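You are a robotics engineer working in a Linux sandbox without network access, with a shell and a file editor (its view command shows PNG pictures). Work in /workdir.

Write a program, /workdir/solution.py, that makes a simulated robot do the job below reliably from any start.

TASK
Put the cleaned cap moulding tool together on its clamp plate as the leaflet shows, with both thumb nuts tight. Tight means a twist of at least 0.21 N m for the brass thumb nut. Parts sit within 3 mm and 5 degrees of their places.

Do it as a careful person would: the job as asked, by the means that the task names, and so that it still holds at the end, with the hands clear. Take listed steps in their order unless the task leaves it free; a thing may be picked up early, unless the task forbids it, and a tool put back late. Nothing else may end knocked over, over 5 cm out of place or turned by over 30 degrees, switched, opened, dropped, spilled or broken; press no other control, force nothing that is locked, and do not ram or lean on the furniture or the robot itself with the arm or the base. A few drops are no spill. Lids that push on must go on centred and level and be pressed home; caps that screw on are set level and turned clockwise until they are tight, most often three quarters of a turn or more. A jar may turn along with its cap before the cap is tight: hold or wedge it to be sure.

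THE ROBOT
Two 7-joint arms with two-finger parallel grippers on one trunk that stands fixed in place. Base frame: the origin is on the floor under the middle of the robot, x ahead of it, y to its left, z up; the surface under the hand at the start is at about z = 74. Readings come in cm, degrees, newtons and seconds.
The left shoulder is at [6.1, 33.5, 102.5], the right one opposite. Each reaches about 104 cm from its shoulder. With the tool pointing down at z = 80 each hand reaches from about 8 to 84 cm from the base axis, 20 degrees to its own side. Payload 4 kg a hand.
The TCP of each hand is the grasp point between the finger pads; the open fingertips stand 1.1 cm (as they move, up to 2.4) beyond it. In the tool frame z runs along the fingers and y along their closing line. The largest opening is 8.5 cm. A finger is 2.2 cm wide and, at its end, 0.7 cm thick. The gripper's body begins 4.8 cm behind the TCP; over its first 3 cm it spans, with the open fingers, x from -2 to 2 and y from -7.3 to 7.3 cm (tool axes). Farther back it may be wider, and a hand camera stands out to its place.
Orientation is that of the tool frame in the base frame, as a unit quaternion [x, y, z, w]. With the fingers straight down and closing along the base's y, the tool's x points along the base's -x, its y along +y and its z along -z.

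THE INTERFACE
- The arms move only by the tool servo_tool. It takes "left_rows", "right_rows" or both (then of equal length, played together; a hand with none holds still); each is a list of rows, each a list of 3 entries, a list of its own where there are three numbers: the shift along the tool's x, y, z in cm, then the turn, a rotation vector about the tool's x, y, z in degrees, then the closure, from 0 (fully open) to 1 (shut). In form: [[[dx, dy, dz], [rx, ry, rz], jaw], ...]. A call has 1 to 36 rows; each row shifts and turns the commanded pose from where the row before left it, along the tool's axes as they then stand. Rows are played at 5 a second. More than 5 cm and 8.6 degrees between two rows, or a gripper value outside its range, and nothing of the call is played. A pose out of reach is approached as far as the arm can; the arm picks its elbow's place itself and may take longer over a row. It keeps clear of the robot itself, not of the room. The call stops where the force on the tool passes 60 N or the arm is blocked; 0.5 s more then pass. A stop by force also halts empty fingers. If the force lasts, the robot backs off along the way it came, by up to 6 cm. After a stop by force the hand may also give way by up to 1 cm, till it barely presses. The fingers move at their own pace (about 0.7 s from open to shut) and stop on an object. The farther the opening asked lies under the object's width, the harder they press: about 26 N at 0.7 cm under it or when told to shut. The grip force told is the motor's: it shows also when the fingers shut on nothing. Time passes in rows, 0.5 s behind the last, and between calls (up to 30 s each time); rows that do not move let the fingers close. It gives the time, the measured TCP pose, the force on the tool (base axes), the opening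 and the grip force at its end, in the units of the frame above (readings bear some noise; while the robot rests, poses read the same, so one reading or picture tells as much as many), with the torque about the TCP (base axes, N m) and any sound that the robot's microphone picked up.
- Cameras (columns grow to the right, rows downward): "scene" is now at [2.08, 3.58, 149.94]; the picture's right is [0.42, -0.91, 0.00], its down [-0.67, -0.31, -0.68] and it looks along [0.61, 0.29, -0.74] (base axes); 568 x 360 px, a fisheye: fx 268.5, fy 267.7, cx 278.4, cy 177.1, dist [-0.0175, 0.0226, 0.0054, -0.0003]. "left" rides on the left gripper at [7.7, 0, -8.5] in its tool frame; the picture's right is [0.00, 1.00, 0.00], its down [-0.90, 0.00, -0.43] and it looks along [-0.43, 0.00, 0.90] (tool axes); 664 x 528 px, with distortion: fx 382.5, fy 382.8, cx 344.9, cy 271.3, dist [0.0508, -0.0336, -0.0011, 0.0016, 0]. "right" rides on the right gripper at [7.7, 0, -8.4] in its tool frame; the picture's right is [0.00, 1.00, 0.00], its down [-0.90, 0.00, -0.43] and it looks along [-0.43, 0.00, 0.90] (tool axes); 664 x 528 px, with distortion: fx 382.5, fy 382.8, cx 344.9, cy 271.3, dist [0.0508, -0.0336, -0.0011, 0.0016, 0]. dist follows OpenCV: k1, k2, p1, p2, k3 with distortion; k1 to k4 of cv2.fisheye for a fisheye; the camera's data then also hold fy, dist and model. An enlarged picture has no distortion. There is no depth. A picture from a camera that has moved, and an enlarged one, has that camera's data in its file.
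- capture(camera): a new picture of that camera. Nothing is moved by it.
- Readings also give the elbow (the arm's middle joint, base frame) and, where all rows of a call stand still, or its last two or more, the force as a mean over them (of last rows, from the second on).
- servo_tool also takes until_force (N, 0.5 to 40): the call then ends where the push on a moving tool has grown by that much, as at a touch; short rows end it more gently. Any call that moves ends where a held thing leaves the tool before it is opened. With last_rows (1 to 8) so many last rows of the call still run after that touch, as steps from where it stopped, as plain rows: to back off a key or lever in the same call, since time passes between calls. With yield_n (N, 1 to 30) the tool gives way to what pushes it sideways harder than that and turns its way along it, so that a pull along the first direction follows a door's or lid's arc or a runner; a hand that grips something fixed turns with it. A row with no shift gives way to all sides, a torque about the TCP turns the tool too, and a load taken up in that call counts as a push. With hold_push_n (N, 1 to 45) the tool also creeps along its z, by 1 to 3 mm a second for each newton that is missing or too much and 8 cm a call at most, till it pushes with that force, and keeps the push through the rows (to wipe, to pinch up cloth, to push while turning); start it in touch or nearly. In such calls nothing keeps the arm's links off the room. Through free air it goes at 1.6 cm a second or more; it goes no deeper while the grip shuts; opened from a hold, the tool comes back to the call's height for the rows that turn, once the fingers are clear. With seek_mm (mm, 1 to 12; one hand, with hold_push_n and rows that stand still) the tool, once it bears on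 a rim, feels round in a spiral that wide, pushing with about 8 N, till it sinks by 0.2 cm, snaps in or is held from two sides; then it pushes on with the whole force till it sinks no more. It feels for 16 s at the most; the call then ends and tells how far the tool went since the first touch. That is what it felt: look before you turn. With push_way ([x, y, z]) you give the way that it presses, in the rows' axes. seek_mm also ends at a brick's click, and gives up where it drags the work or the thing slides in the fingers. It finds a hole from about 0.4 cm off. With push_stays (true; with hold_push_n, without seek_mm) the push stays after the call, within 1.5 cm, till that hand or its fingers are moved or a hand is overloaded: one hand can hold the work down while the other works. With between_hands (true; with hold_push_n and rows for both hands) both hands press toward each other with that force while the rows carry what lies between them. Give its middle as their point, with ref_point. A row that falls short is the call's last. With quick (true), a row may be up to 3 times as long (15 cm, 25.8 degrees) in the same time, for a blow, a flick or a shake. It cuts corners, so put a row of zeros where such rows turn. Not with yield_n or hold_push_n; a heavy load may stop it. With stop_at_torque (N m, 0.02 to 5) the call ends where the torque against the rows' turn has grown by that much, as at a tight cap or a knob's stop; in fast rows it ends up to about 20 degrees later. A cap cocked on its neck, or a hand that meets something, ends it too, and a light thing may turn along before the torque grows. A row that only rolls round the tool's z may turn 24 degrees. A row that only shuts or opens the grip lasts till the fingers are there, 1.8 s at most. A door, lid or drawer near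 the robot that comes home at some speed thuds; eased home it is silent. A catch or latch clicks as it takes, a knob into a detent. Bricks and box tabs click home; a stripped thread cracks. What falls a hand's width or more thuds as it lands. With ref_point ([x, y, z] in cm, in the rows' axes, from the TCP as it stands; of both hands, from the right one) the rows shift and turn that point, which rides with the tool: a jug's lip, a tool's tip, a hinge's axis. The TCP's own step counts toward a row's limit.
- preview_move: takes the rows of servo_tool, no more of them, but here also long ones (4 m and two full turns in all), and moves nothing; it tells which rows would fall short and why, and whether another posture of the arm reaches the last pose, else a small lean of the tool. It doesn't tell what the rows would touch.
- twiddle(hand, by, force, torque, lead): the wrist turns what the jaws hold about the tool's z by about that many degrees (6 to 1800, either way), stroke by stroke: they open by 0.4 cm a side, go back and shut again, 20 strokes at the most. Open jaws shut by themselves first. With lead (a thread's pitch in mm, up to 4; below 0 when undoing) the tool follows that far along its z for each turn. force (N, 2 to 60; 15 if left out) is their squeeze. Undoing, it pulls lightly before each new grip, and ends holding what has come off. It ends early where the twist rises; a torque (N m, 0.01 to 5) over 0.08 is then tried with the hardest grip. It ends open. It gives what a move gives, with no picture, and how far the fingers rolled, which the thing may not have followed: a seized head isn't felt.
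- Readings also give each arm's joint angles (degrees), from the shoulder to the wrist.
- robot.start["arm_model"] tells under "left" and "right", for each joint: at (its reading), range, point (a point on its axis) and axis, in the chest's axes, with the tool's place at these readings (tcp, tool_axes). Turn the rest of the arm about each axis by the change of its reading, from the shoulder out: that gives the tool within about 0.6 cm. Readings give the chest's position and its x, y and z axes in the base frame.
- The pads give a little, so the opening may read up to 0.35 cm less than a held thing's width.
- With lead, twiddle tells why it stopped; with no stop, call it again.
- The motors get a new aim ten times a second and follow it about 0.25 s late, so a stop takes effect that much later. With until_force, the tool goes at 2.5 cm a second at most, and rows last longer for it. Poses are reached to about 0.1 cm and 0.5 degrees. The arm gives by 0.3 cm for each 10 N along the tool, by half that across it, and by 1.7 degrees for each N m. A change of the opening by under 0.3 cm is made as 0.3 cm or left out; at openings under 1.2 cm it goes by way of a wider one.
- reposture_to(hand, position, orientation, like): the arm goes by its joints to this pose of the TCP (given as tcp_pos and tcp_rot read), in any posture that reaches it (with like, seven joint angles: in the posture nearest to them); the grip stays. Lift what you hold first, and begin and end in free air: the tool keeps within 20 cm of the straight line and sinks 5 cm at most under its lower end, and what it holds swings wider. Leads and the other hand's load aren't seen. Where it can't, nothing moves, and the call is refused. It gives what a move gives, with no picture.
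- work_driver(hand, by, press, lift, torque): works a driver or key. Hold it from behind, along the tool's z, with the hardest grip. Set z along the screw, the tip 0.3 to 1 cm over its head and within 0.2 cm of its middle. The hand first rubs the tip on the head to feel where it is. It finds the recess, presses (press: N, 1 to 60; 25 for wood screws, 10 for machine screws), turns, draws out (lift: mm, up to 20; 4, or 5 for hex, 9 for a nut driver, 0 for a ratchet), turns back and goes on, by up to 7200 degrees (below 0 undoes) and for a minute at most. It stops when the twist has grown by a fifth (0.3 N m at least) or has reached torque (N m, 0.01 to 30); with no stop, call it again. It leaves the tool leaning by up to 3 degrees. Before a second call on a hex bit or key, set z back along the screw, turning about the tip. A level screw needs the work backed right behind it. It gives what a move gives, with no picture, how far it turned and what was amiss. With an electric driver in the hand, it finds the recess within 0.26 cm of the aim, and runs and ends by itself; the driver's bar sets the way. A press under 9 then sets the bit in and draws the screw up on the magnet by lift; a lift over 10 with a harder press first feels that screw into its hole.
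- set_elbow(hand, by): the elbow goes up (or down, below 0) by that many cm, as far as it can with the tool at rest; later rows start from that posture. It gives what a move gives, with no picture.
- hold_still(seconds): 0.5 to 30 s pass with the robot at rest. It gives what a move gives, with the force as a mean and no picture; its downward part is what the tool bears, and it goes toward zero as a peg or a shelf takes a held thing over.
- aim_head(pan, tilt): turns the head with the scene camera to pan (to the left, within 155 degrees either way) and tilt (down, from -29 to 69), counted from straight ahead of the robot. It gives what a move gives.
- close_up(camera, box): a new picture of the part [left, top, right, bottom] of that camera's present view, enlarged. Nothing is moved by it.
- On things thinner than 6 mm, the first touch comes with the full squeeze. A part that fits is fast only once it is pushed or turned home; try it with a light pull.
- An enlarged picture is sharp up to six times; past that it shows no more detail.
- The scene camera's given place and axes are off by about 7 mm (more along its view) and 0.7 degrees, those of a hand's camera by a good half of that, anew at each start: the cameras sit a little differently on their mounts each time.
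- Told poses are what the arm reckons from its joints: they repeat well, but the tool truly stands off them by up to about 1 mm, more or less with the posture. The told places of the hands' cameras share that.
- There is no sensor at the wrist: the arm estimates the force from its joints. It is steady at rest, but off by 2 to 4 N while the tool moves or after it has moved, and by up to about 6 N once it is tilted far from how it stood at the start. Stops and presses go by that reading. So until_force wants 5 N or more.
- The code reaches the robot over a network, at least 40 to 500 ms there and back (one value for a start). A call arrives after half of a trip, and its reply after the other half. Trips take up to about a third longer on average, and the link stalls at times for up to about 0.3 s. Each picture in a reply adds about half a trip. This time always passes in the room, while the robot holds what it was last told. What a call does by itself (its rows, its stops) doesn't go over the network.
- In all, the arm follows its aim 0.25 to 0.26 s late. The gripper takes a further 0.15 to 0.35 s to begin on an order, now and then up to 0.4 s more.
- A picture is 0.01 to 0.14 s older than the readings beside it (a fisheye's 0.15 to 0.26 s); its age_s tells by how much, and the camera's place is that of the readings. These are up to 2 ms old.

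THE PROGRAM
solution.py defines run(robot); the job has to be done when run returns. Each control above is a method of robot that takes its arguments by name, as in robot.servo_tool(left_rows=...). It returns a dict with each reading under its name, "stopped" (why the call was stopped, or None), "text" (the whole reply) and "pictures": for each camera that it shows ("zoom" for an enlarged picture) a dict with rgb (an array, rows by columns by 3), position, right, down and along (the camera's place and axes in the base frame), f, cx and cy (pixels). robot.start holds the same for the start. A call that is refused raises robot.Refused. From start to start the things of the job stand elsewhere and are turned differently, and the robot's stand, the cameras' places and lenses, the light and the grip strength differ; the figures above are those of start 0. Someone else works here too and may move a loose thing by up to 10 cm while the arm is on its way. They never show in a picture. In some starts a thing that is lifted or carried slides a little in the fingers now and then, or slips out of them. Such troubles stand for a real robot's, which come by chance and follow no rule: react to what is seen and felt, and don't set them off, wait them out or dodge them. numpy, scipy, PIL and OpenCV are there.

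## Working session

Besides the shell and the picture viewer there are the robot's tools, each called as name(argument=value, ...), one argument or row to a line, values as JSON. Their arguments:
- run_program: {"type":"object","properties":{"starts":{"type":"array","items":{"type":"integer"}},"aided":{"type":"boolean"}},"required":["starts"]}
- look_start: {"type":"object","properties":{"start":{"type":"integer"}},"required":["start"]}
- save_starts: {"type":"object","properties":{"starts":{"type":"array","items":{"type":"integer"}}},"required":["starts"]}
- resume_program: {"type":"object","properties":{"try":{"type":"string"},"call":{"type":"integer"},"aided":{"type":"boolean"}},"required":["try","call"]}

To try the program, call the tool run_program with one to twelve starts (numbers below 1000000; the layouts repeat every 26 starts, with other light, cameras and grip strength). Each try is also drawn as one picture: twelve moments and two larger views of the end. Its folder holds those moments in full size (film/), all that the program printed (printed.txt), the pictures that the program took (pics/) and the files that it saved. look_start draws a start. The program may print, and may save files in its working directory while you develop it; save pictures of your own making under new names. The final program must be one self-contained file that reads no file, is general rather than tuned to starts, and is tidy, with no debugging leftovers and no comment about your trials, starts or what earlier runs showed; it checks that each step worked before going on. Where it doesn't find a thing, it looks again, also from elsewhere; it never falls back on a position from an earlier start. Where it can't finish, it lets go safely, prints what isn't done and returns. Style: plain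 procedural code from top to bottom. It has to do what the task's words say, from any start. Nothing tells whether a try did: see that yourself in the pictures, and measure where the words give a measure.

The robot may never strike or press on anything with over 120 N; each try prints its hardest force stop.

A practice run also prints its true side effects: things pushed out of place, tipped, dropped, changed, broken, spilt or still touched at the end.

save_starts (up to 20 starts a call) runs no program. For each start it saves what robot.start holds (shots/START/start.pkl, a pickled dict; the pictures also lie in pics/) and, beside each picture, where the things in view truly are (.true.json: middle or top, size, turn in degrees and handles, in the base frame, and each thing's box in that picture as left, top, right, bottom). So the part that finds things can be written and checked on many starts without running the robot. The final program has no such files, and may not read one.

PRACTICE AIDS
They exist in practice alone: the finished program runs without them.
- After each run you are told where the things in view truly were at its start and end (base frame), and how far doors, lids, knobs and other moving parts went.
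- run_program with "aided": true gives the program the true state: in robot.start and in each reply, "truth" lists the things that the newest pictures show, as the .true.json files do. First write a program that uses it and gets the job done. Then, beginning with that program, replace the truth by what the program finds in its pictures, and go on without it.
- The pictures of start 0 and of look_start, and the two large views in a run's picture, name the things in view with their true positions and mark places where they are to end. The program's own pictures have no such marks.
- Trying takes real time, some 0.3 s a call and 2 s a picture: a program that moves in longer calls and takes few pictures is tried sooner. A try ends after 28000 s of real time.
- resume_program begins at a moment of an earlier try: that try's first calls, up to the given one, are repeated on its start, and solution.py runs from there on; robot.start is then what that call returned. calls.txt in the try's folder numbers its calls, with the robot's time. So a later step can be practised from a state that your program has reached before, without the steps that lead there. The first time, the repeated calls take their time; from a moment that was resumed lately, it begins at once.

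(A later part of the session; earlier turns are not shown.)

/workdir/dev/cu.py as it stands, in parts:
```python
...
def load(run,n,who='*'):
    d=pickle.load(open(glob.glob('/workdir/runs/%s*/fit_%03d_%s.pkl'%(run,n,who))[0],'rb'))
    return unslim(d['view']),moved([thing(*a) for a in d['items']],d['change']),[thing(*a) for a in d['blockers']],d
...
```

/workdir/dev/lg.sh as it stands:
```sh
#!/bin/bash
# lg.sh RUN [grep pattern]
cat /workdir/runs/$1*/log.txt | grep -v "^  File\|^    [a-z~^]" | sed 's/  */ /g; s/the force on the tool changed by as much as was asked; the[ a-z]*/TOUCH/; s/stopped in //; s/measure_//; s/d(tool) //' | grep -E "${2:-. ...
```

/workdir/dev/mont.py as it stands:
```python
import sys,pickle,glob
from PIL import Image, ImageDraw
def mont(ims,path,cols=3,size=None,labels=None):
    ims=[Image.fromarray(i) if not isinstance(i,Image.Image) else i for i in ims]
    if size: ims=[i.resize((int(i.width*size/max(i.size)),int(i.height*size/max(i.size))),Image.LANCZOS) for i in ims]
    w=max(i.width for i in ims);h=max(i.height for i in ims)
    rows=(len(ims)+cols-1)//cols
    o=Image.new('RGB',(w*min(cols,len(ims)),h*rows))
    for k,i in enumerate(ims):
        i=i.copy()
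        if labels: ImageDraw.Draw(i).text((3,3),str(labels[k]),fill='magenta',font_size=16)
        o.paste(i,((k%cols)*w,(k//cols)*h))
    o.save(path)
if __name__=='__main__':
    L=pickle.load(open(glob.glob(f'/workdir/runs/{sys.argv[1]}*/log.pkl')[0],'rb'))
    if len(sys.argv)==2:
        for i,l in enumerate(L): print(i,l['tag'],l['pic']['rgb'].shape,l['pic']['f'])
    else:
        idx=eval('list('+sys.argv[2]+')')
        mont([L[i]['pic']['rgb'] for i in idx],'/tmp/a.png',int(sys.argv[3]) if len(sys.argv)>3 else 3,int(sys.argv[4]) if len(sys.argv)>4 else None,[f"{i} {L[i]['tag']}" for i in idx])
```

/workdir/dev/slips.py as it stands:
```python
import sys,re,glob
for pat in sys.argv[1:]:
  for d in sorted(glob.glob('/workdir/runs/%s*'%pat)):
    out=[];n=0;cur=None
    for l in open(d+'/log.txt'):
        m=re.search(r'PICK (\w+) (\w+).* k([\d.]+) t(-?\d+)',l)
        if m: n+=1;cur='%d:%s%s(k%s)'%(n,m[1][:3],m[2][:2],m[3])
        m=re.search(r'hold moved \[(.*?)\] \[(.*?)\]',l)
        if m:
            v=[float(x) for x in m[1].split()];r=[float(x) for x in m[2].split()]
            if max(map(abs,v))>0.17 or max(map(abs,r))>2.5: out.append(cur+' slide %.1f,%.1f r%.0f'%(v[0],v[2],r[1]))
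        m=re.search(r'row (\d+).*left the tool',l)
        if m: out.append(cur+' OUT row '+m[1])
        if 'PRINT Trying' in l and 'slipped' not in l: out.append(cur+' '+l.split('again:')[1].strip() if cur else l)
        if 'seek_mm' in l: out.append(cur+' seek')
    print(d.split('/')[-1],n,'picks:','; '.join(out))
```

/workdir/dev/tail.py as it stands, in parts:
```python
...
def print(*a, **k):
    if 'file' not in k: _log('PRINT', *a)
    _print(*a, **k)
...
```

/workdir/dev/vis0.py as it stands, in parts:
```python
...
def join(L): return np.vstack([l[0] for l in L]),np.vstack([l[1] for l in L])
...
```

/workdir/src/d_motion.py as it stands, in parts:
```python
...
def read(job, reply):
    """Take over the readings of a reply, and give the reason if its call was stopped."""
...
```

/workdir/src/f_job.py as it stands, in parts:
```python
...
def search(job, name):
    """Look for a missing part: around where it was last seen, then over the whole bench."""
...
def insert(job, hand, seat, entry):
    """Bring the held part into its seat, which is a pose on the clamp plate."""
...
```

```bash
cd /workdir; for r in 018_start10 018_start13; do echo == $r; bash dev/lg.sh $r "DROP|INSPECT|PRINT T|PICK|SETDOWN|FAILED|SEAT.*None|locate" 170 | grep -v "on purpose" | awk '/DROP/{p=1} p' | cut -c6- | head -14; done; python - <<'EOF'
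import cv2,glob,numpy as np
ims=[]
for r in ('018_start10','018_start13','018_start9'):
    f=sorted(glob.glob(f'/workdir/runs/{r}/film/*'));print(len(f),f[-2:])
    im=cv2.imread(f[-1]);ims.append(cv2.resize(im,(640,int(640*im.shape[0]/im.shape[1]))))
cv2.imwrite('/tmp/a.png',np.hstack(ims))
EOF
```

```text
== 018_start10
231.9 DROP retainer plate route 7 8 [55.2 2.96 85.51]
276.5 INSPECT [55.3 2.95 76.12] (array([55.27, 2.96, 76.14]), 13, 0.9, 0.9)
276.5 PICK retainer plate [55.27 2.96 76.14] lean 13 left cost 8.7 k0.8 t0 [89.9 0.1] -> [64.2 3. 79.8 90. -0. 0. ]
290.5 fit locate retainer plate q0.03 [ 0.02 0.02 -0.02] r [-0.5 -1.05 -0.64] px/cm 23
290.5 PRINT Trying again: the retainer plate is no longer where it was.
310.7 INSPECT [57.16 -1.31 75.57] (array([57.14, -1.3 , 75.55]), 0, 0.91, 1.0)
310.7 PRINT Trying again: no grip was found for the retainer plate.
344.1 INSPECT [57.14 -1.33 75.55] (array([57.13, -1.29, 75.57]), 0, 0.91, 1.0)
344.1 PRINT Trying again: no grip was found for the retainer plate.
377.6 INSPECT [57.14 -1.33 75.59] (array([57.12, -1.3 , 75.56]), 0, 0.91, 1.01)
377.6 PRINT Trying again: no grip was found for the retainer plate.
407.8 INSPECT [57.14 -1.32 75.57] (array([57.13, -1.3 , 75.58]), 0, 0.91, 1.0)
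407.8 PRINT Trying again: no grip was found for the retainer plate.
438.1 INSPECT [57.14 -1.31 75.56] (array([57.11, -1.29, 75.56]), 0, 0.91, 1.0)
== 018_start13
1.7 DROP riser block over 15 15 [ 64.19 -15.93 89.34]
6.4 PICK riser block [52.23 5.85 77.1 ] lean 0 right cost 0.5 k1.6 t10 [-90.1 10. ] -> [ 64.2 2.1 80.9 -90. 10. -0. ]
10.3 fit locate riser block q0.02 [0.02 0.02 0. ] r [-0.09 0. 0.48] px/cm 66
10.3 PRINT Trying again: the riser block is no longer where it was.
53.6 INSPECT [54.85 2.84 77.1 ] (array([54.81, 2.84, 77.14]), 0, 0.83, 0.91)
53.6 PICK riser block [54.81 2.84 77.14] lean 0 left cost 0.3 k1.6 t10 [79.2 10. ] -> [64.2 2. 80.9 90. 10. 0. ]
70.0 fit locate riser block q0.88 [-0.05 -0. 0.02] r [-0.01 0.03 0.03] px/cm 69
96.7 PICK ejector plate [53.74 18.55 76.48] lean 0 right cost 1.2 k1.3 t10 [-89.9 10. ] -> [ 64.2 -6.9 78.9 -90. 10. -0. ]
08.5 fit locate ejector plate q0.84 [-0.03 0.01 0.04] r [-0.02 0.06 0.13] px/cm 23
16.6 DROP ejector plate route 9 13 [54.53 1.62 81. ]
266.4 INSPECT [55.88 -1.43 76.63] (array([55.88, -1.45, 76.59]), 23, 0.86, 0.86)
266.4 PRINT Trying again: no grip was found for the ejector plate.
325.0 INSPECT [55.88 -1.44 76.61] (array([55.88, -1.46, 76.66]), 24, 0.87, 0.87)
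325.0 PRINT Trying again: no grip was found for the ejector plate.
12 ['/workdir/runs/018_start10/film/10_451s.png', '/workdir/runs/018_start10/film/11_542s.png']
12 ['/workdir/runs/018_start13/film/10_609s.png', '/workdir/runs/018_start13/film/11_746s.png']
12 ['/workdir/runs/018_start9/film/10_2742s.png', '/workdir/runs/018_start9/film/11_3212s.png']
```

```bash
cd /workdir; python - <<'EOF'
import re,glob,numpy as np
for d in sorted(glob.glob('/workdir/runs/01[0-8]*/log.txt')):
    L=open(d).read().split('\n');last=None;out=[];n=0
    for i,l in enumerate(L):
        m=re.search(r'PICK (\w+ \w+) \[(.*?)\]',l)
        if m: last=(m[1],np.array(m[2].split(),float));n+=1
        if last and re.search('no longer|missed|met something',l) and 'PRINT' in l:
            for k in L[i:i+12]:
                if ' found ' in k:
                    P=[np.array(x.split(','),float) for x in re.findall(r'array\(\[(.*?)\]',k)]
                    if P and np.linalg.norm(P[-1][:2]-last[1][:2])>1: out.append('#%d %s %s moved %s (%s)'%(n,last[0],last[1][:2].round(0),(P[-1]-last[1]).round(1),re.search('no longer|missed|met something',l)[0]))
                    break
    print(d.split('/')[3],n,'picks;',' | '.join(out))
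EOF
python dev/slips.py 012 013 014 018 | cut -c1-400
```

```text
010_start0 16 picks; 
011_start0 8 picks; 
012_start0 2 picks; 
013_start2 2 picks; 
013_start4 2 picks; 
014_start1 27 picks; #22 cavity insert [ 52. -11.] moved [0.5 1.7 0. ] (no longer)
014_start2 25 picks; #10 core insert [ 67. -20.] moved [ 5.9  5.6 -0. ] (missed)
014_start3 33 picks; 
014_start4 30 picks; #12 stripper ring [ 83. -37.] moved [ 1.2  1.8 -0. ] (missed) | #13 stripper ring [ 84. -36.] moved [ 1.2 -1.1  0. ] (missed)
015_start26 19 picks; 
015_start28 10 picks; 
015_start30 11 picks; 
015_start31 10 picks; 
016_start27 23 picks; 
016_start29 18 picks; 
016_start7 19 picks; 
016_start8 19 picks; 
017_start29 3 picks; 
018_start10 7 picks; #7 retainer plate [55.  3.] moved [ 1.9 -4.3 -0.6] (no longer)
018_start11 23 picks; 
018_start13 4 picks; #2 riser block [52.  6.] moved [ 2.6 -3.   0. ] (no longer)
018_start9 28 picks; #19 stripper ring [ 53. -30.] moved [5.5 0.9 0. ] (missed)Traceback (most recent call last):
  File "/workdir/dev/slips.py", line 13, in <module>
    if m: out.append(cur+' OUT row '+m[1])
                     ~~~^~~~~~~~~~~~
TypeError: unsupported operand type(s) for +: 'NoneType' and 'str'
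```

```bash
cd /workdir; cat src/c_survey.py
```

```text
# --------------------------------------------------- finding things on the bench

MAP_CORNER, MAP_CELL, MAP_SIZE = np.array([14.0, -72.0]), 0.25, (344, 576)
SURE, LIKELY = 0.58, 0.3  # merit of a match from afar
SEEN = 0.38  # agreement with the edges in a close view
LEAFLET_LEAN = 24


def map_point(cell):
    return MAP_CORNER + MAP_CELL * np.asarray(cell)


def tint_map(views, tint, level, known=()):
    """From above, on a plane at that level: the share of the views that show the tint there.

    What the known things cover of that tint is left out.
    """
    shown, seen = np.zeros((2, *MAP_SIZE[::-1]), np.float32)
    corners = np.float32([(0, 0), (40, 0), (40, 40), (0, 40)])
    outlines = [hull(item) for item in known
                if item.name == "leaflet" or tint in (item.shape.tint, "shade")]
    for view in views:
        labels = labels_of(view).copy()
        for points in outlines:
            points = points[carry(inverse(camera_of(view)), points)[:, 2] > 4]
            if len(points) > 2:
                polygon = cv2.convexHull(project(view, points).astype(np.int32))
                cv2.fillConvexPoly(labels, polygon, UNSEEN)
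                cv2.polylines(labels, [polygon], True, UNSEEN, 7)
        square = np.float32(corners + (camera_of(view)[:2, 3] - MAP_CORNER) / MAP_CELL - 20)
        pixels = np.float32(project(view, np.c_[map_point(square), np.full(4, level)]))
        labels = cv2.warpPerspective(labels, cv2.getPerspectiveTransform(square, pixels), MAP_SIZE,
                                     flags=cv2.INTER_NEAREST | cv2.WARP_INVERSE_MAP, borderValue=UNSEEN)
        shown += labels == LABEL[tint]
        seen += labels != UNSEEN
    return shown / (seen + 0.7)


def patches(views, shape, level, count, known):
    """The places and headings where a patch of the shape's colour and size stands out most."""
    share = tint_map(views, shape.tint, level, known)
    half = shape.half if shape.size else np.full(2, 0.85 * shape.tiers[-1][0])
    inner = np.maximum(2 * np.round(half / MAP_CELL - 0.5) + 1, 3).astype(int)
    outer = inner + 6
    side = int(np.hypot(*MAP_SIZE))
    best, heading = np.full(share.shape, -1, np.float32), np.zeros(share.shape)
    for angle in np.arange(0, 180, min(5, 40 / half.max())) if shape.size else [0]:
        turn = cv2.getRotationMatrix2D(tuple(np.array(MAP_SIZE) / 2), float(angle), 1)
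        turn[:, 2] += (side - np.array(MAP_SIZE)) // 2
        turned = cv2.warpAffine(share, turn, (side, side))
        within, around = (cv2.boxFilter(turned, -1, tuple(size.tolist()), normalize=False)
                          for size in (inner, outer))
        merit = within / inner.prod() - 0.7 * (around - within) / (outer.prod() - inner.prod())
        merit = cv2.warpAffine(merit, turn, MAP_SIZE, flags=cv2.INTER_LINEAR | cv2.WARP_INVERSE_MAP)
        heading[merit > best] = angle
        best = np.maximum(best, merit)
    found = []
    while len(found) < count and best.max() > 0.08:
        row, column = np.unravel_index(best.argmax(), best.shape)
        found.append(pose((*map_point((column, row)), level), (0, 0, heading[row, column])))
        cv2.circle(best, (int(column), int(row)), int(max(6, half.max() / MAP_CELL)), -1, -1)
    return found


def views_of(views, item, count=4):
    """The views that show most of a thing, nearest first."""
    points = hull(item)
    shares = [np.mean(label_at(view, points) != UNSEEN) for view in views]
    ranked = sorted(zip(shares, views), key=lambda both: -both[0] * scale_at(both[1], middle(item)))
    return [view for share, view in ranked[:count] if share > 0.4]


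def tint_share(views, item):
    """How much of the thing's top shows its own colour. A holder's top is the mat's colour."""
    shape = item.shape
    points = grid((*shape.half, shape.height / 2), min(shape.half.min() / 5, 0.3))
    points = carry(item.at, points + UP * shape.height / 2)
    points = points[distance(item, points) < -0.03]
    points = points[points[:, 2] > points[:, 2].max() - 0.35]
    labels = np.concatenate([label_at(view, points) for view in views])
    own = [LABEL[shape.tint]] + [LABEL["mat"]] * is_holder(shape)
    return np.isin(labels, own).sum() / (1 + np.sum(labels != UNSEEN))


def levels_under(job, place, shape):
    """The heights of the surfaces that a part at this place may rest on."""
    levels = [job.table]
    for item in [job.mat] + job.assembly + [part for part in job.loose if part.shape.size]:
        local = np.abs(carry(inverse(item.at), place)[:2]) - item.shape.half
        if item.shape.size and local.max() < shape.half.min() + 0.5:
            if item is job.mat and local.max() < -shape.radius - 0.5:
                levels = []
            levels.append(item.at[2, 3] + item.shape.height)
    on_ribs = job.table + job.mat.shape.height + SHAPES["rib"].height
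    return levels + [on_ribs] * is_plate(shape)


def ribs_under(job, plate):
    """The two ribs of the mat on which a plate waits, if it does."""
    level, x = job.table + job.mat.shape.height, 4.8 if plate.shape.half[0] < 8 else 6.0
    ribs = [thing("rib", plate.at @ pose((side * x, 0, level - plate.at[2, 3]))) for side in (-1, 1)]
    return ribs if plate.at[2, 3] > level + 0.4 else []


def stances(shape, upright):
    """The orientations in which to look for a part: the upright ones, or all the others."""
    if shape.size:
        headings = [spin(step * 6 / shape.half.max()) for step in range(-2, 3)]
        if upright:
            return headings
        leans = [pose(turn=(roll, pitch / shape.half[0], 0))
                 for roll, pitch in product((-18, -8, 0, 8, 18), (-30, 0, 30))]
        tips = [] if is_plate(shape) else [pose(turn=(90, 0, 0)), pose(turn=(0, 90, 0))]
        return ([heading @ lean for heading in headings for lean in leans]
                + [spin(angle) @ tip for tip in tips for angle in range(0, 180, 4)])
    if upright:
        return [np.eye(4)] + ([] if shape.two_way else [pose(turn=(180, 0, 0))])
    leans = (15, 32, 50, 70, 90) + (() if shape.two_way else (108, 130, 150, 165))
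    return [spin(angle) @ pose(turn=(0, lean, 0)) for lean in leans
            for angle in range(0, 360, 15 if shape.radius < 2.5 else 8)]


def holders_of(job, item):
    """The holder that a part stands in, as a list of one or none."""
    return [holder for holder in job.around if is_holder(holder.shape)
            and np.linalg.norm(holder.at[:3, 3] - item.at[:3, 3]) < 0.7]


def match(job, views, name, patch, upright):
    """The best pose for that part at a patch, with its score by edges and its merit, or None."""
    shape, tried = SHAPES[name], []
    centred = pose(-UP * shape.height / 2)
    views = views_of(views, thing(name, patch @ centred @ centred))
    if not views:
        return None
    rough = [shrunk(view, patch[:3, 3]) for view in views]
    span = 1.0 if upright else 0.8 + min(shape.radius, 4) / 3
    shifts = grid((span, span, 0), 0.12)
    for level in levels_under(job, patch[:3, 3], shape):
        for stance in stances(shape, upright):
            item = thing(name, patch @ stance @ centred)
            item.at = resting(item, level)
            shift, score = best_shift(rough, [item] + holders_of(job, item), shifts)
            tried.append((score, thing(name, shifted(item.at, shift))))
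    fits = [item for _, item in sorted(tried, key=lambda both: -both[0])[:2 if upright else 6]]
    rise, lean = (0.02, 0.002) if upright else (0.1, 6)
    for item in fits:
        for reach in (0.25,) if upright else (0.25, 0.2):
            change, item.score = refine(views, [item] + holders_of(job, item),
                                        (0.3, 0.3, rise, lean, lean, 3), reach=reach)
            item.at = change @ item.at
        item.merit = item.score * min(1, 0.3 + 1.4 * tint_share(rough, item)) * (1 + 0.1 * upright)
    return max(fits, key=lambda item: item.merit)


def candidates(job, views, name, count, others):
    """So many patches on the bench where such a part may lie, clear of the other things."""
    shape = SHAPES[name]
    level = job.table + 1.1 + shape.height * (0.5 if is_holder(shape) else 0.9)
    found = [pose((*holder.at[:2, 3], level)) for holder in job.around
             if (name, holder.name) == ("ejector pin", "pin holder")]
    found += [patch for patch in patches(views, shape, level, count + 8, others)
              if cv2.pointPolygonTest(job.bench, patch[:2, 3].tolist(), False) > 0]
    return [patch for patch in found if is_vacant(patch, shape, others)][:count]


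def is_vacant(patch, shape, others):
    return distances(others, carry(patch, [(0, 0, -0.3), (0, 0, -shape.height / 2)]), 1).max() > 0.35


def stands_free(item, others):
    return distances(others, hull(item), 1).min() > -0.25


def find(job, views, name, count, others):
    """Up to so many parts of that name, clear of the other things, the surest first."""
    shape, found = SHAPES[name], []
    places = candidates(job, views, name, 3 * count + 8, others)
    for upright in (True,) if is_holder(shape) or name == "clamp plate" else (True, False):
        tries = len(places) if upright else count + 2
        for patch in places:
            sure = [item for item in found if item.merit > SURE]
            if len(sure) < count and tries and is_vacant(patch, shape, sure):
                tries -= 1
                item = match(job, views, name, patch, upright)
                if item and item.merit > LIKELY and stands_free(item, others):
                    found = [other for other in found if other.merit > item.merit or apart(item, other)]
                    found += [item] * all(apart(item, other) for other in found)
    return sorted(found, key=lambda item: -item.merit)[:count]


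def apart(item, other):
    return np.linalg.norm(middle(item) - middle(other)) > 1.5


def find_bench(views, table):
    """The outline of the table top, as far as it was seen."""
    plain = sum(tint_map(views, tint, table) for tint in ("mat", "wood")) > 0.5
    plain = cv2.morphologyEx(plain.astype(np.uint8), cv2.MORPH_OPEN, np.ones((7, 7)))
    return cv2.convexHull(np.float32(map_point(np.argwhere(plain)[:, ::-1])))


def find_mat(views, table):
    green = tint_map(views, "mat", table + 1.2) + tint_map(views, "shade", table + 1.2) > 0.5
    green = cv2.morphologyEx(green.astype(np.uint8), cv2.MORPH_OPEN, np.ones((3, 3)))
    count, parts, sizes, _ = cv2.connectedComponentsWithStats(green)
    cells = np.argwhere(np.isin(parts, [n for n in range(1, count) if sizes[n, 4] > 400]))
    centre, (a, b), angle = cv2.minAreaRect(np.float32(cells[:, ::-1]))
    return thing("mat", pose((*map_point(centre), table), (0, 0, angle if a > b else angle + 90)))


def find_leaflet(job, views):
    """The leaflet, from the white strip where it stands behind the mat, as a list of one or none."""
    back = job.mat.at @ spin(0 if job.mat.at[0, 1] > 0 else 180)
    cells = np.moveaxis(np.mgrid[:MAP_SIZE[1], :MAP_SIZE[0]][::-1], 0, -1)
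    x, y = np.moveaxis((map_point(cells) - back[:2, 3]) @ back[:2, :2], -1, 0)
    behind = np.abs(y - job.mat.shape.half[1] - 6.5) < 6
    white = behind & (tint_map(views, "steel", job.table) > 0.45)
    white = cv2.morphologyEx(white.astype(np.uint8), cv2.MORPH_CLOSE, np.ones((5, 5)))
    count, parts, sizes, _ = cv2.connectedComponentsWithStats(white)
    merits = [sizes[n, 4] * (abs(x[parts == n].mean()) < 25) for n in range(1, count)]
    if max(merits, default=0) < 500:
        return []
    sheet = parts == 1 + np.argmax(merits)
    foot = np.percentile(y[sheet], 1.5)
    ends = np.percentile(x[sheet & (y < foot + 1.5)], (1, 99))
    return [thing("leaflet", back @ pose((ends.mean(), foot, 0), (-LEAFLET_LEAN, 0, 0)))]


def find_cloth(job, views):
    """Large blue heaps beside the mat, covered by stepped mounds."""
    blue = (tint_map(views, "blue", job.table + 2) > 0.5).astype(np.uint8)
    depth = cv2.distanceTransform(cv2.morphologyEx(blue, cv2.MORPH_CLOSE, np.ones((3, 3))),
                                  cv2.DIST_L2, 5) * MAP_CELL
    mounds = []
    while len(mounds) < 14 and depth.max() > 2:
        row, column = np.unravel_index(depth.argmax(), depth.shape)
        radius, place = float(depth[row, column]), (*map_point((column, row)), job.table)
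        cv2.circle(depth, (int(column), int(row)), int(0.7 * radius / MAP_CELL), 0, -1)
        if distance(job.mat, np.array([place]))[0] > 1:
            tiers = [(radius - inset, 0, top) for inset, top in ((0.3, 2), (1.5, 4.5), (4, 7), (7, 9.5))
                     if radius > inset + 0.4]
            mounds.append(thing("cloth", pose(place), solid("blue", tiers=tiers)))
    return mounds


def align_on_fingers(hand, views):
    """Shift a hand camera's mount so that the fingertips appear where they are."""
    for span, step in ((0.9, 0.075), (0.2, 0.025)):
        shifts, scores = grid((span, span, span), step), 0
        for view in views:
            points, tangents = fingertip_edges(view.gap)
            axes = view.tool[:3, :3]
            scores += edge_scores(view, carry(view.tool, points), tangents @ axes.T, shifts @ axes.T)
        seen = views[0].tool[:3, :3] @ shifts[np.argmax(scores)]
        hand.mount = hand.mount @ pose(-seen @ camera_of(views[0])[:3, :3])


def calibrate(hands, views, landmarks):
    """Solve together for both cameras' mounts and for the places of the landmarks."""
    size = 6 * (len(hands) + len(landmarks))
    slack = [0.5] * 6 * len(hands) + [2, 2, 2, 0.005, 0.005, 3] * len(landmarks)
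    for reach in (8, 7, 6, 5, 4, 3, 3, 2, 2):
        matrix, vector = np.diag(1 / np.array(slack) ** 2), np.zeros(size)
        for view in views:
            points, tangents = fingertip_edges(view.gap)
            curves = [(None, carry(view.tool, points), tangents @ view.tool[:3, :3].T)]
            curves += [(number, *seen_edges(view, [item], blockers_in(view, [])))
                       for number, item in enumerate(landmarks, len(hands))]
            camera, own = camera_of(view), 6 * hands.index(view.hand)
            for number, points, tangents in curves:
                if len(points) < 30:
                    continue
                offsets, slopes = edge_terms(view, points, tangents, reach)
                rows = np.zeros((len(points), size))
                in_base = -twist_slopes(slopes, points, camera[:3, 3])
                rows[:, own:own + 6] = in_base @ np.kron(np.eye(2), camera[:3, :3])
                if number:
                    centre = middle(landmarks[number - len(hands)])
                    rows[:, 6 * number:6 * number + 6] = twist_slopes(slopes, points, centre)
                matrix += rows.T @ rows
                vector += rows.T @ offsets
        steps = np.linalg.solve(matrix, vector).reshape(-1, 6)
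        for hand, step in zip(hands, steps):
            hand.mount = hand.mount @ pose(step[:3], step[3:])
        for item, step in zip(landmarks, steps[len(hands):]):
            item.at = twist(step, middle(item)) @ item.at
```

```bash
cd /workdir; bash dev/lg.sh 018_start9 "DROP cavity|SEAT cavity" | head -4; ls runs/018_start9/fit_*height_over_seat.pkl | awk -F_ '{print $3}' | tr '\n' ' '; cat dev/cu.py; grep -n "def \|^[A-Z_, ]* = " src/b_vision.py
```

```text
 473 1042.8 SEAT cavity plate 0.016359791575681015
 528 1141.2 SEAT cavity insert 0.0020719903778427806
 535 1155.4 DROP cavity insert route 14 15 [64.09 6.62 88.06]
 540 1165.2 SEAT cavity insert None
052 068 085 097 099 1069 1071 1182 1184 1286 1288 134 1399 1401 1513 276 290 302 314 354 366 381 418 458 473 514 528 540 542 644 646 757 759 861 863 965 967 """close-up harness: load fit pkl -> view, items"""
import sys,glob,pickle,time
sys.path.insert(0,'/workdir/dev')
exec(compile(''.join(open(f).read() for f in sorted(glob.glob('/workdir/src/[a-z]_*.py'))),'sol','exec'))
from mont import mont
np.set_printoptions(suppress=True,precision=2,linewidth=170)
def unslim(v):
    h=Record(name=v['hand'],mount=v['mount'],white=v['white'])
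    return with_edges(Record(hand=h,tool=v['tool'],gap=v['gap'],told=v['told']),cv2.imdecode(v['png'],1),v['f'],v['centre'])
def load(run,n,who='*'):
    d=pickle.load(open(glob.glob('/workdir/runs/%s*/fit_%03d_%s.pkl'%(run,n,who))[0],'rb'))
    return unslim(d['view']),moved([thing(*a) for a in d['items']],d['change']),[thing(*a) for a in d['blockers']],d
def draw(v,items,blockers=(),s=1,gain=1):
    im=cv2.resize(np.uint8(np.clip(v.rgb*float(gain),0,255)),None,fx=s,fy=s,interpolation=cv2.INTER_CUBIC)
    for it in items:
        P,_=seen_edges(v,[it],[b for b in list(items)+list(blockers) if b is not it]+finger_things(v.tool,v.gap))
        for u in (project(v,P) if len(P) else []): cv2.circle(im,tuple(np.round(((u+.5)*s-.5)*16).astype(int).tolist()),14,(255,0,255),-1,cv2.LINE_AA,4)
    return im
def scan(views,items,rs,zs):
    """agreement of circles (r,z) in the part frame"""
    S=np.zeros((len(zs),len(rs)))
    for v,it in zip(views,items):
        for i,z in enumerate(zs):
            for j,r in enumerate(rs):
                P,T=ring(0,0,z,r,.05);S[i,j]+=edge_scores(v,carry(it.at,P),T@it.at[:3,:3].T,np.zeros((1,3)))[0]/len(P)/len(views)
    return S
4:def told_pose(picture):
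9:def make_view(picture, hand, tool, gap):
22:def shrunk(view, point):
31:def with_edges(view, rgb, f, centre):
43:def camera_of(view):
47:def project(view, points):
52:def scale_at(view, point):
57:def in_frame(view, pixels, margin=4):
61:def sample(image, pixels):
66:def tints_of(rgb):
71:def mat_tint(views):
77:def labels_of(view):
92:def label_at(view, points):
102:def hidden(view, points, things):
110:def seen_edges(view, items, blockers):
122:def normals_of(view, points, tangents):
129:def pixel_slopes(view, points):
137:def edge_scores(view, points, tangents, shifts):
145:def edge_offsets(view, points, tangents, reach):
167:def edge_terms(view, points, tangents, reach):
176:def twist_slopes(slopes, points, centre):
181:def twist(values, centre):
185:def quality(views, curves, change):
192:def blockers_in(view, blockers):
196:def refine(views, items, slack, blockers=(), reach=0.1, frame=None):
221:def grid(spans, step):
227:def best_shift(views, items, shifts, blockers=()):
```

```bash
cd /workdir; cat src/b_vision.py; python - <<'EOF'
import sys; sys.path.insert(0,'/workdir/dev')
from cu import *
ims=[load('018_start9',n,'height_over_seat')[0].rgb for n in (540,542)]
cv2.imwrite('/tmp/a.png',np.hstack(ims)[...,::-1])
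EOF
```

```text
# ----------------------------------------------------------------- pictures


def told_pose(picture):
    axes = np.array([picture["right"], picture["down"], picture["along"]]).T
    return pose(picture["position"], Rotation.from_matrix(axes).as_rotvec(degrees=True))


def make_view(picture, hand, tool, gap):
    """Undistort a picture of a hand's camera and prepare its edges."""
    rgb, f = picture["rgb"], picture["f"]
    centre = np.array([picture["cx"], picture["cy"]])
    if "dist" in picture:
        lens = np.array([[f, 0, centre[0]], [0, picture["fy"], centre[1]], [0, 0, 1]])
        ideal = np.array([[f, 0, centre[0]], [0, f, centre[1]], [0, 0, 1]])
        maps = cv2.initUndistortRectifyMap(lens, np.array(picture["dist"], float), None, ideal,
                                           rgb.shape[1::-1], cv2.CV_32FC1)
        rgb = cv2.remap(rgb, *maps, cv2.INTER_LINEAR, borderMode=cv2.BORDER_REPLICATE)
    return with_edges(Record(hand=hand, tool=tool, gap=gap, told=told_pose(picture)), rgb, f, centre)


def shrunk(view, point):
    """A small copy of a view, for a rough search around that point."""
    factor = 25 / scale_at(view, point)
    if factor >= 1:
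        return view
    rgb = cv2.resize(view.rgb, None, fx=factor, fy=factor, interpolation=cv2.INTER_AREA)
    return with_edges(view, rgb, view.f * factor, (view.centre + 0.5) * factor - 0.5)


def with_edges(view, rgb, f, centre):
    soft = cv2.GaussianBlur(np.sqrt(rgb.astype(np.float32) / 255), (0, 0), 0.9)
    dx, dy = (cv2.Sobel(soft, cv2.CV_32F, *order, scale=0.125) for order in ((1, 0), (0, 1)))
    power = (dx * dx + dy * dy).sum(2)
    faint = 3 * np.sqrt(np.median(power[:300:3, ::3])) + 0.002
    # Edge directions as doubled angles, so that dark-to-light and light-to-dark agree.
    field = np.dstack([(dx * dx - dy * dy).sum(2), 2 * (dx * dy).sum(2)])
    field /= (power + faint ** 2)[..., None]
    return Record(hand=view.hand, tool=view.tool, gap=view.gap, told=view.told, f=f, centre=centre,
                  rgb=rgb, soft=soft, field=field.astype(np.float32), faint=faint, labels=None)


def camera_of(view):
    return view.told @ view.hand.mount


def project(view, points):
    local = carry(inverse(camera_of(view)), points)
    return view.centre + view.f * local[..., :2] / np.maximum(local[..., 2:], 0.5)


def scale_at(view, point):
    """Pixels for each cm at that point."""
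    return view.f / np.linalg.norm(point - camera_of(view)[:3, 3])


def in_frame(view, pixels, margin=4):
    return np.all((pixels > margin) & (pixels < np.array(view.rgb.shape[1::-1]) - 1 - margin), -1)


def sample(image, pixels):
    pixels = pixels.astype(np.float32)
    return cv2.remap(image, pixels[..., 0], pixels[..., 1], cv2.INTER_LINEAR)


def tints_of(rgb):
    red, green, blue = np.moveaxis(np.log(rgb.astype(np.float32) + 6), -1, 0)
    return np.stack([red - green, blue - green, green], -1)


def mat_tint(views):
    """The colour of the green mat in these views, which serves as the white balance."""
    tints = np.vstack([tints_of(view.rgb[:300:4, ::4]).reshape(-1, 3) for view in views])
    return np.median(tints[(tints[:, 0] < -0.04) & (tints[:, 1] < 0.04) & (tints[:, 2] > 4)], 0)


def labels_of(view):
    """The nearest tint for each pixel; the hand's own fingers count as unseen."""
    if view.labels is None:
        tints = tints_of(view.soft ** 2 * 255) - view.hand.white
        weights = np.float32([1, 1, 0.15])
        errors = [(((tints - np.float32(tint)) * weights) ** 2).sum(2) for tint in TINTS.values()]
        view.labels = np.argmin(errors, axis=0).astype(np.uint8)
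        for block in hand_blocks(view.gap)[:8] + [(-2, 2, -7.5, 7.5, -6, -4.3)]:
            spans = [(a - 0.2, b + 0.2) for a, b in zip(block[::2], block[1::2])]
            corners = np.stack(np.meshgrid(*spans), -1).reshape(-1, 3)
            pixels = project(view, carry(view.tool, corners)).astype(np.int32)
            cv2.fillConvexPoly(view.labels, cv2.convexHull(pixels), UNSEEN)
    return view.labels


def label_at(view, points):
    pixels = project(view, points)
    inside = in_frame(view, pixels)
    x, y = np.where(inside[..., None], np.round(pixels), 0).astype(int).T
    return np.where(inside, labels_of(view)[y, x].T, UNSEEN)


# ------------------------------------------------- fitting models to pictures


def hidden(view, points, things):
    """For each point, whether one of the things hides it in this view."""
    rays = camera_of(view)[:3, 3] - points
    rays /= np.linalg.norm(rays, axis=1)[:, None]
    probes = points[:, None] + rays[:, None] * np.geomspace(0.06, 12, 40)[:, None]
    return (distances(things, probes.reshape(-1, 3), 0.1) < -0.012).reshape(-1, 40).any(1)


def seen_edges(view, items, blockers):
    """The edge points and tangents of the things, less those that are hidden in this view."""
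    eye = camera_of(view)[:3, 3]
    scale = scale_at(view, middle(items[0]))
    spacing = max(0.1, 4 / scale, items[0].shape.radius / 30)
    points, tangents = joined([edges(item, eye, spacing, item.shape.bevel * scale > 4)
                               for item in items])
    keep = in_frame(view, project(view, points))
    keep[keep] = ~hidden(view, points[keep], items + blockers)
    return points[keep], tangents[keep]


def normals_of(view, points, tangents):
    pixels = project(view, points)
    along = project(view, points + 0.01 * tangents) - pixels
    along /= np.linalg.norm(along, axis=1)[:, None] + 1e-9
    return pixels, along[:, ::-1] * (-1, 1)


def pixel_slopes(view, points):
    """How the pixel of each point changes as the point moves: points by 2 by 3."""
    camera = camera_of(view)
    local = carry(inverse(camera), points)
    across = camera[:3, :2].T[None] - (local[:, :2] / local[:, 2:])[..., None] * camera[:3, 2]
    return across * (view.f / local[:, 2])[:, None, None]


def edge_scores(view, points, tangents, shifts):
    """For each shift of the points, the sum of their agreement with the picture's edges."""
    pixels, normals = normals_of(view, points, tangents)
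    doubled = np.c_[normals[:, 0] ** 2 - normals[:, 1] ** 2, 2 * normals[:, 0] * normals[:, 1]]
    tried = pixels + (shifts @ pixel_slopes(view, points).reshape(-1, 3).T).reshape(len(shifts), -1, 2)
    return sample(view.field, tried).reshape(len(shifts), -1) @ doubled.astype(np.float32).ravel()


def edge_offsets(view, points, tangents, reach):
    """For each point, the offset in pixels to the picture's nearest clear edge across it.

    Also gives how that offset changes as the point moves, and whether an edge was found.
    """
    pixels, normals = normals_of(view, points, tangents)
    steps = np.arange(-reach - 2, reach + 3)
    across = pixels[:, None] + normals[:, None] * steps[:, None]
    along = (normals[:, ::-1] * (1, -1))[:, None]
    profile = sum(sample(view.soft, across + step * along) for step in (-1.2, 0, 1.2)) / 3
    slope = np.linalg.norm(profile[:, 2:] - profile[:, :-2], axis=2) / 2
    before, here, after = slope[:, :-2], slope[:, 1:-1], slope[:, 2:]
    nearness = np.exp(-2 * (steps[2:-2] / reach) ** 2)
    merit = np.where((here >= before) & (here > after), here / (here + 2 * view.faint) * nearness, 0)
    best = np.arange(len(points)), merit.argmax(1)
    bend = np.minimum(before[best] - 2 * here[best] + after[best], -1e-6)
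    offsets = steps[2:-2][best[1]] + 0.5 * (before[best] - after[best]) / bend
    found = (merit[best] > 0) & (here[best] > 0.7 * view.faint) & in_frame(view, pixels, reach + 3)
    slopes = np.einsum("ni,nij->nj", normals, pixel_slopes(view, points))
    return np.where(found, offsets, 0), slopes, found


def edge_terms(view, points, tangents, reach):
    """Offsets and slopes of edge_offsets, weighted for a robust least-squares step."""
    offsets, slopes, found = edge_offsets(view, points, tangents, reach)
    noise = 0.3 + 0.006 * scale_at(view, points.mean(0))
    weights = found / (1 + (offsets / max(noise, reach / 4)) ** 2) * min(1, 40 / len(points))
    weights = np.sqrt(weights) / noise
    return offsets * weights, slopes * weights[:, None]


def twist_slopes(slopes, points, centre):
    """Slopes for a shift and for a turn in degrees about the centre."""
    return np.c_[slopes, np.radians(np.cross(points - centre, slopes))]


def twist(values, centre):
    return pose(centre + values[:3], values[3:]) @ pose(-centre)


def quality(views, curves, change):
    """The mean agreement of the curves, moved by that change, with the pictures' edges."""
    total = sum(edge_scores(view, carry(change, points), tangents @ change[:3, :3].T, np.zeros((1, 3)))[0]
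                for view, (points, tangents) in zip(views, curves) if len(points))
    return float(total / (10 + sum(len(points) for points, _ in curves)))


def blockers_in(view, blockers):
    return list(blockers) + finger_things(view.tool, view.gap)


def refine(views, items, slack, blockers=(), reach=0.1, frame=None):
    """Fit a rigid group of things to the pictures' edges; gives its change of pose and the quality.

    The slack is how far it may plausibly move: along and about x, y and z of the frame.
    """
    centre, values = middle(items[0]), np.zeros(6)
    axes = np.eye(6) if frame is None else np.kron(np.eye(2), frame[:3, :3])
    stiffness = axes @ np.diag(1 / np.array(slack, float) ** 2) @ axes.T
    curves = [seen_edges(view, items, blockers_in(view, blockers)) for view in views]
    for narrowing in (1, 1, 0.7, 0.5, 0.4, 0.3, 0.3):
        change = twist(values, centre)
        matrix, vector = stiffness.copy(), -stiffness @ values
        for view, (points, tangents) in zip(views, curves):
            if len(points) > 5:
                points = carry(change, points)
                pixels = max(2, round(reach * narrowing * scale_at(view, centre)))
                offsets, slopes = edge_terms(view, points, tangents @ change[:3, :3].T, pixels)
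                slopes = twist_slopes(slopes, points, centre + values[:3])
                matrix += slopes.T @ slopes
                vector += slopes.T @ offsets
        values += np.linalg.solve(matrix, vector)
    change = twist(values, centre)
    return change, quality(views, curves, change)


def grid(spans, step):
    """Shifts on a grid that reaches so far along x, y and z."""
    axes = [np.arange(-int(span / step), int(span / step) + 1) * step for span in spans]
    return np.stack(np.meshgrid(*axes), -1).reshape(-1, 3)


def best_shift(views, items, shifts, blockers=()):
    """The shift at which the things agree best with the pictures, and that agreement."""
    scores, count = np.zeros(len(shifts)), 10
    for view in views:
        points, tangents = seen_edges(view, items, list(blockers))
        if view.labels is not None and len(points):
            keep = label_at(view, points) != UNSEEN
            points, tangents = points[keep], tangents[keep]
        if len(points):
            stride = 1 + len(points) // 300
            scores += stride * edge_scores(view, points[::stride], tangents[::stride], shifts)
            count += len(points)
    return shifts[scores.argmax()], scores.max() / count
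```

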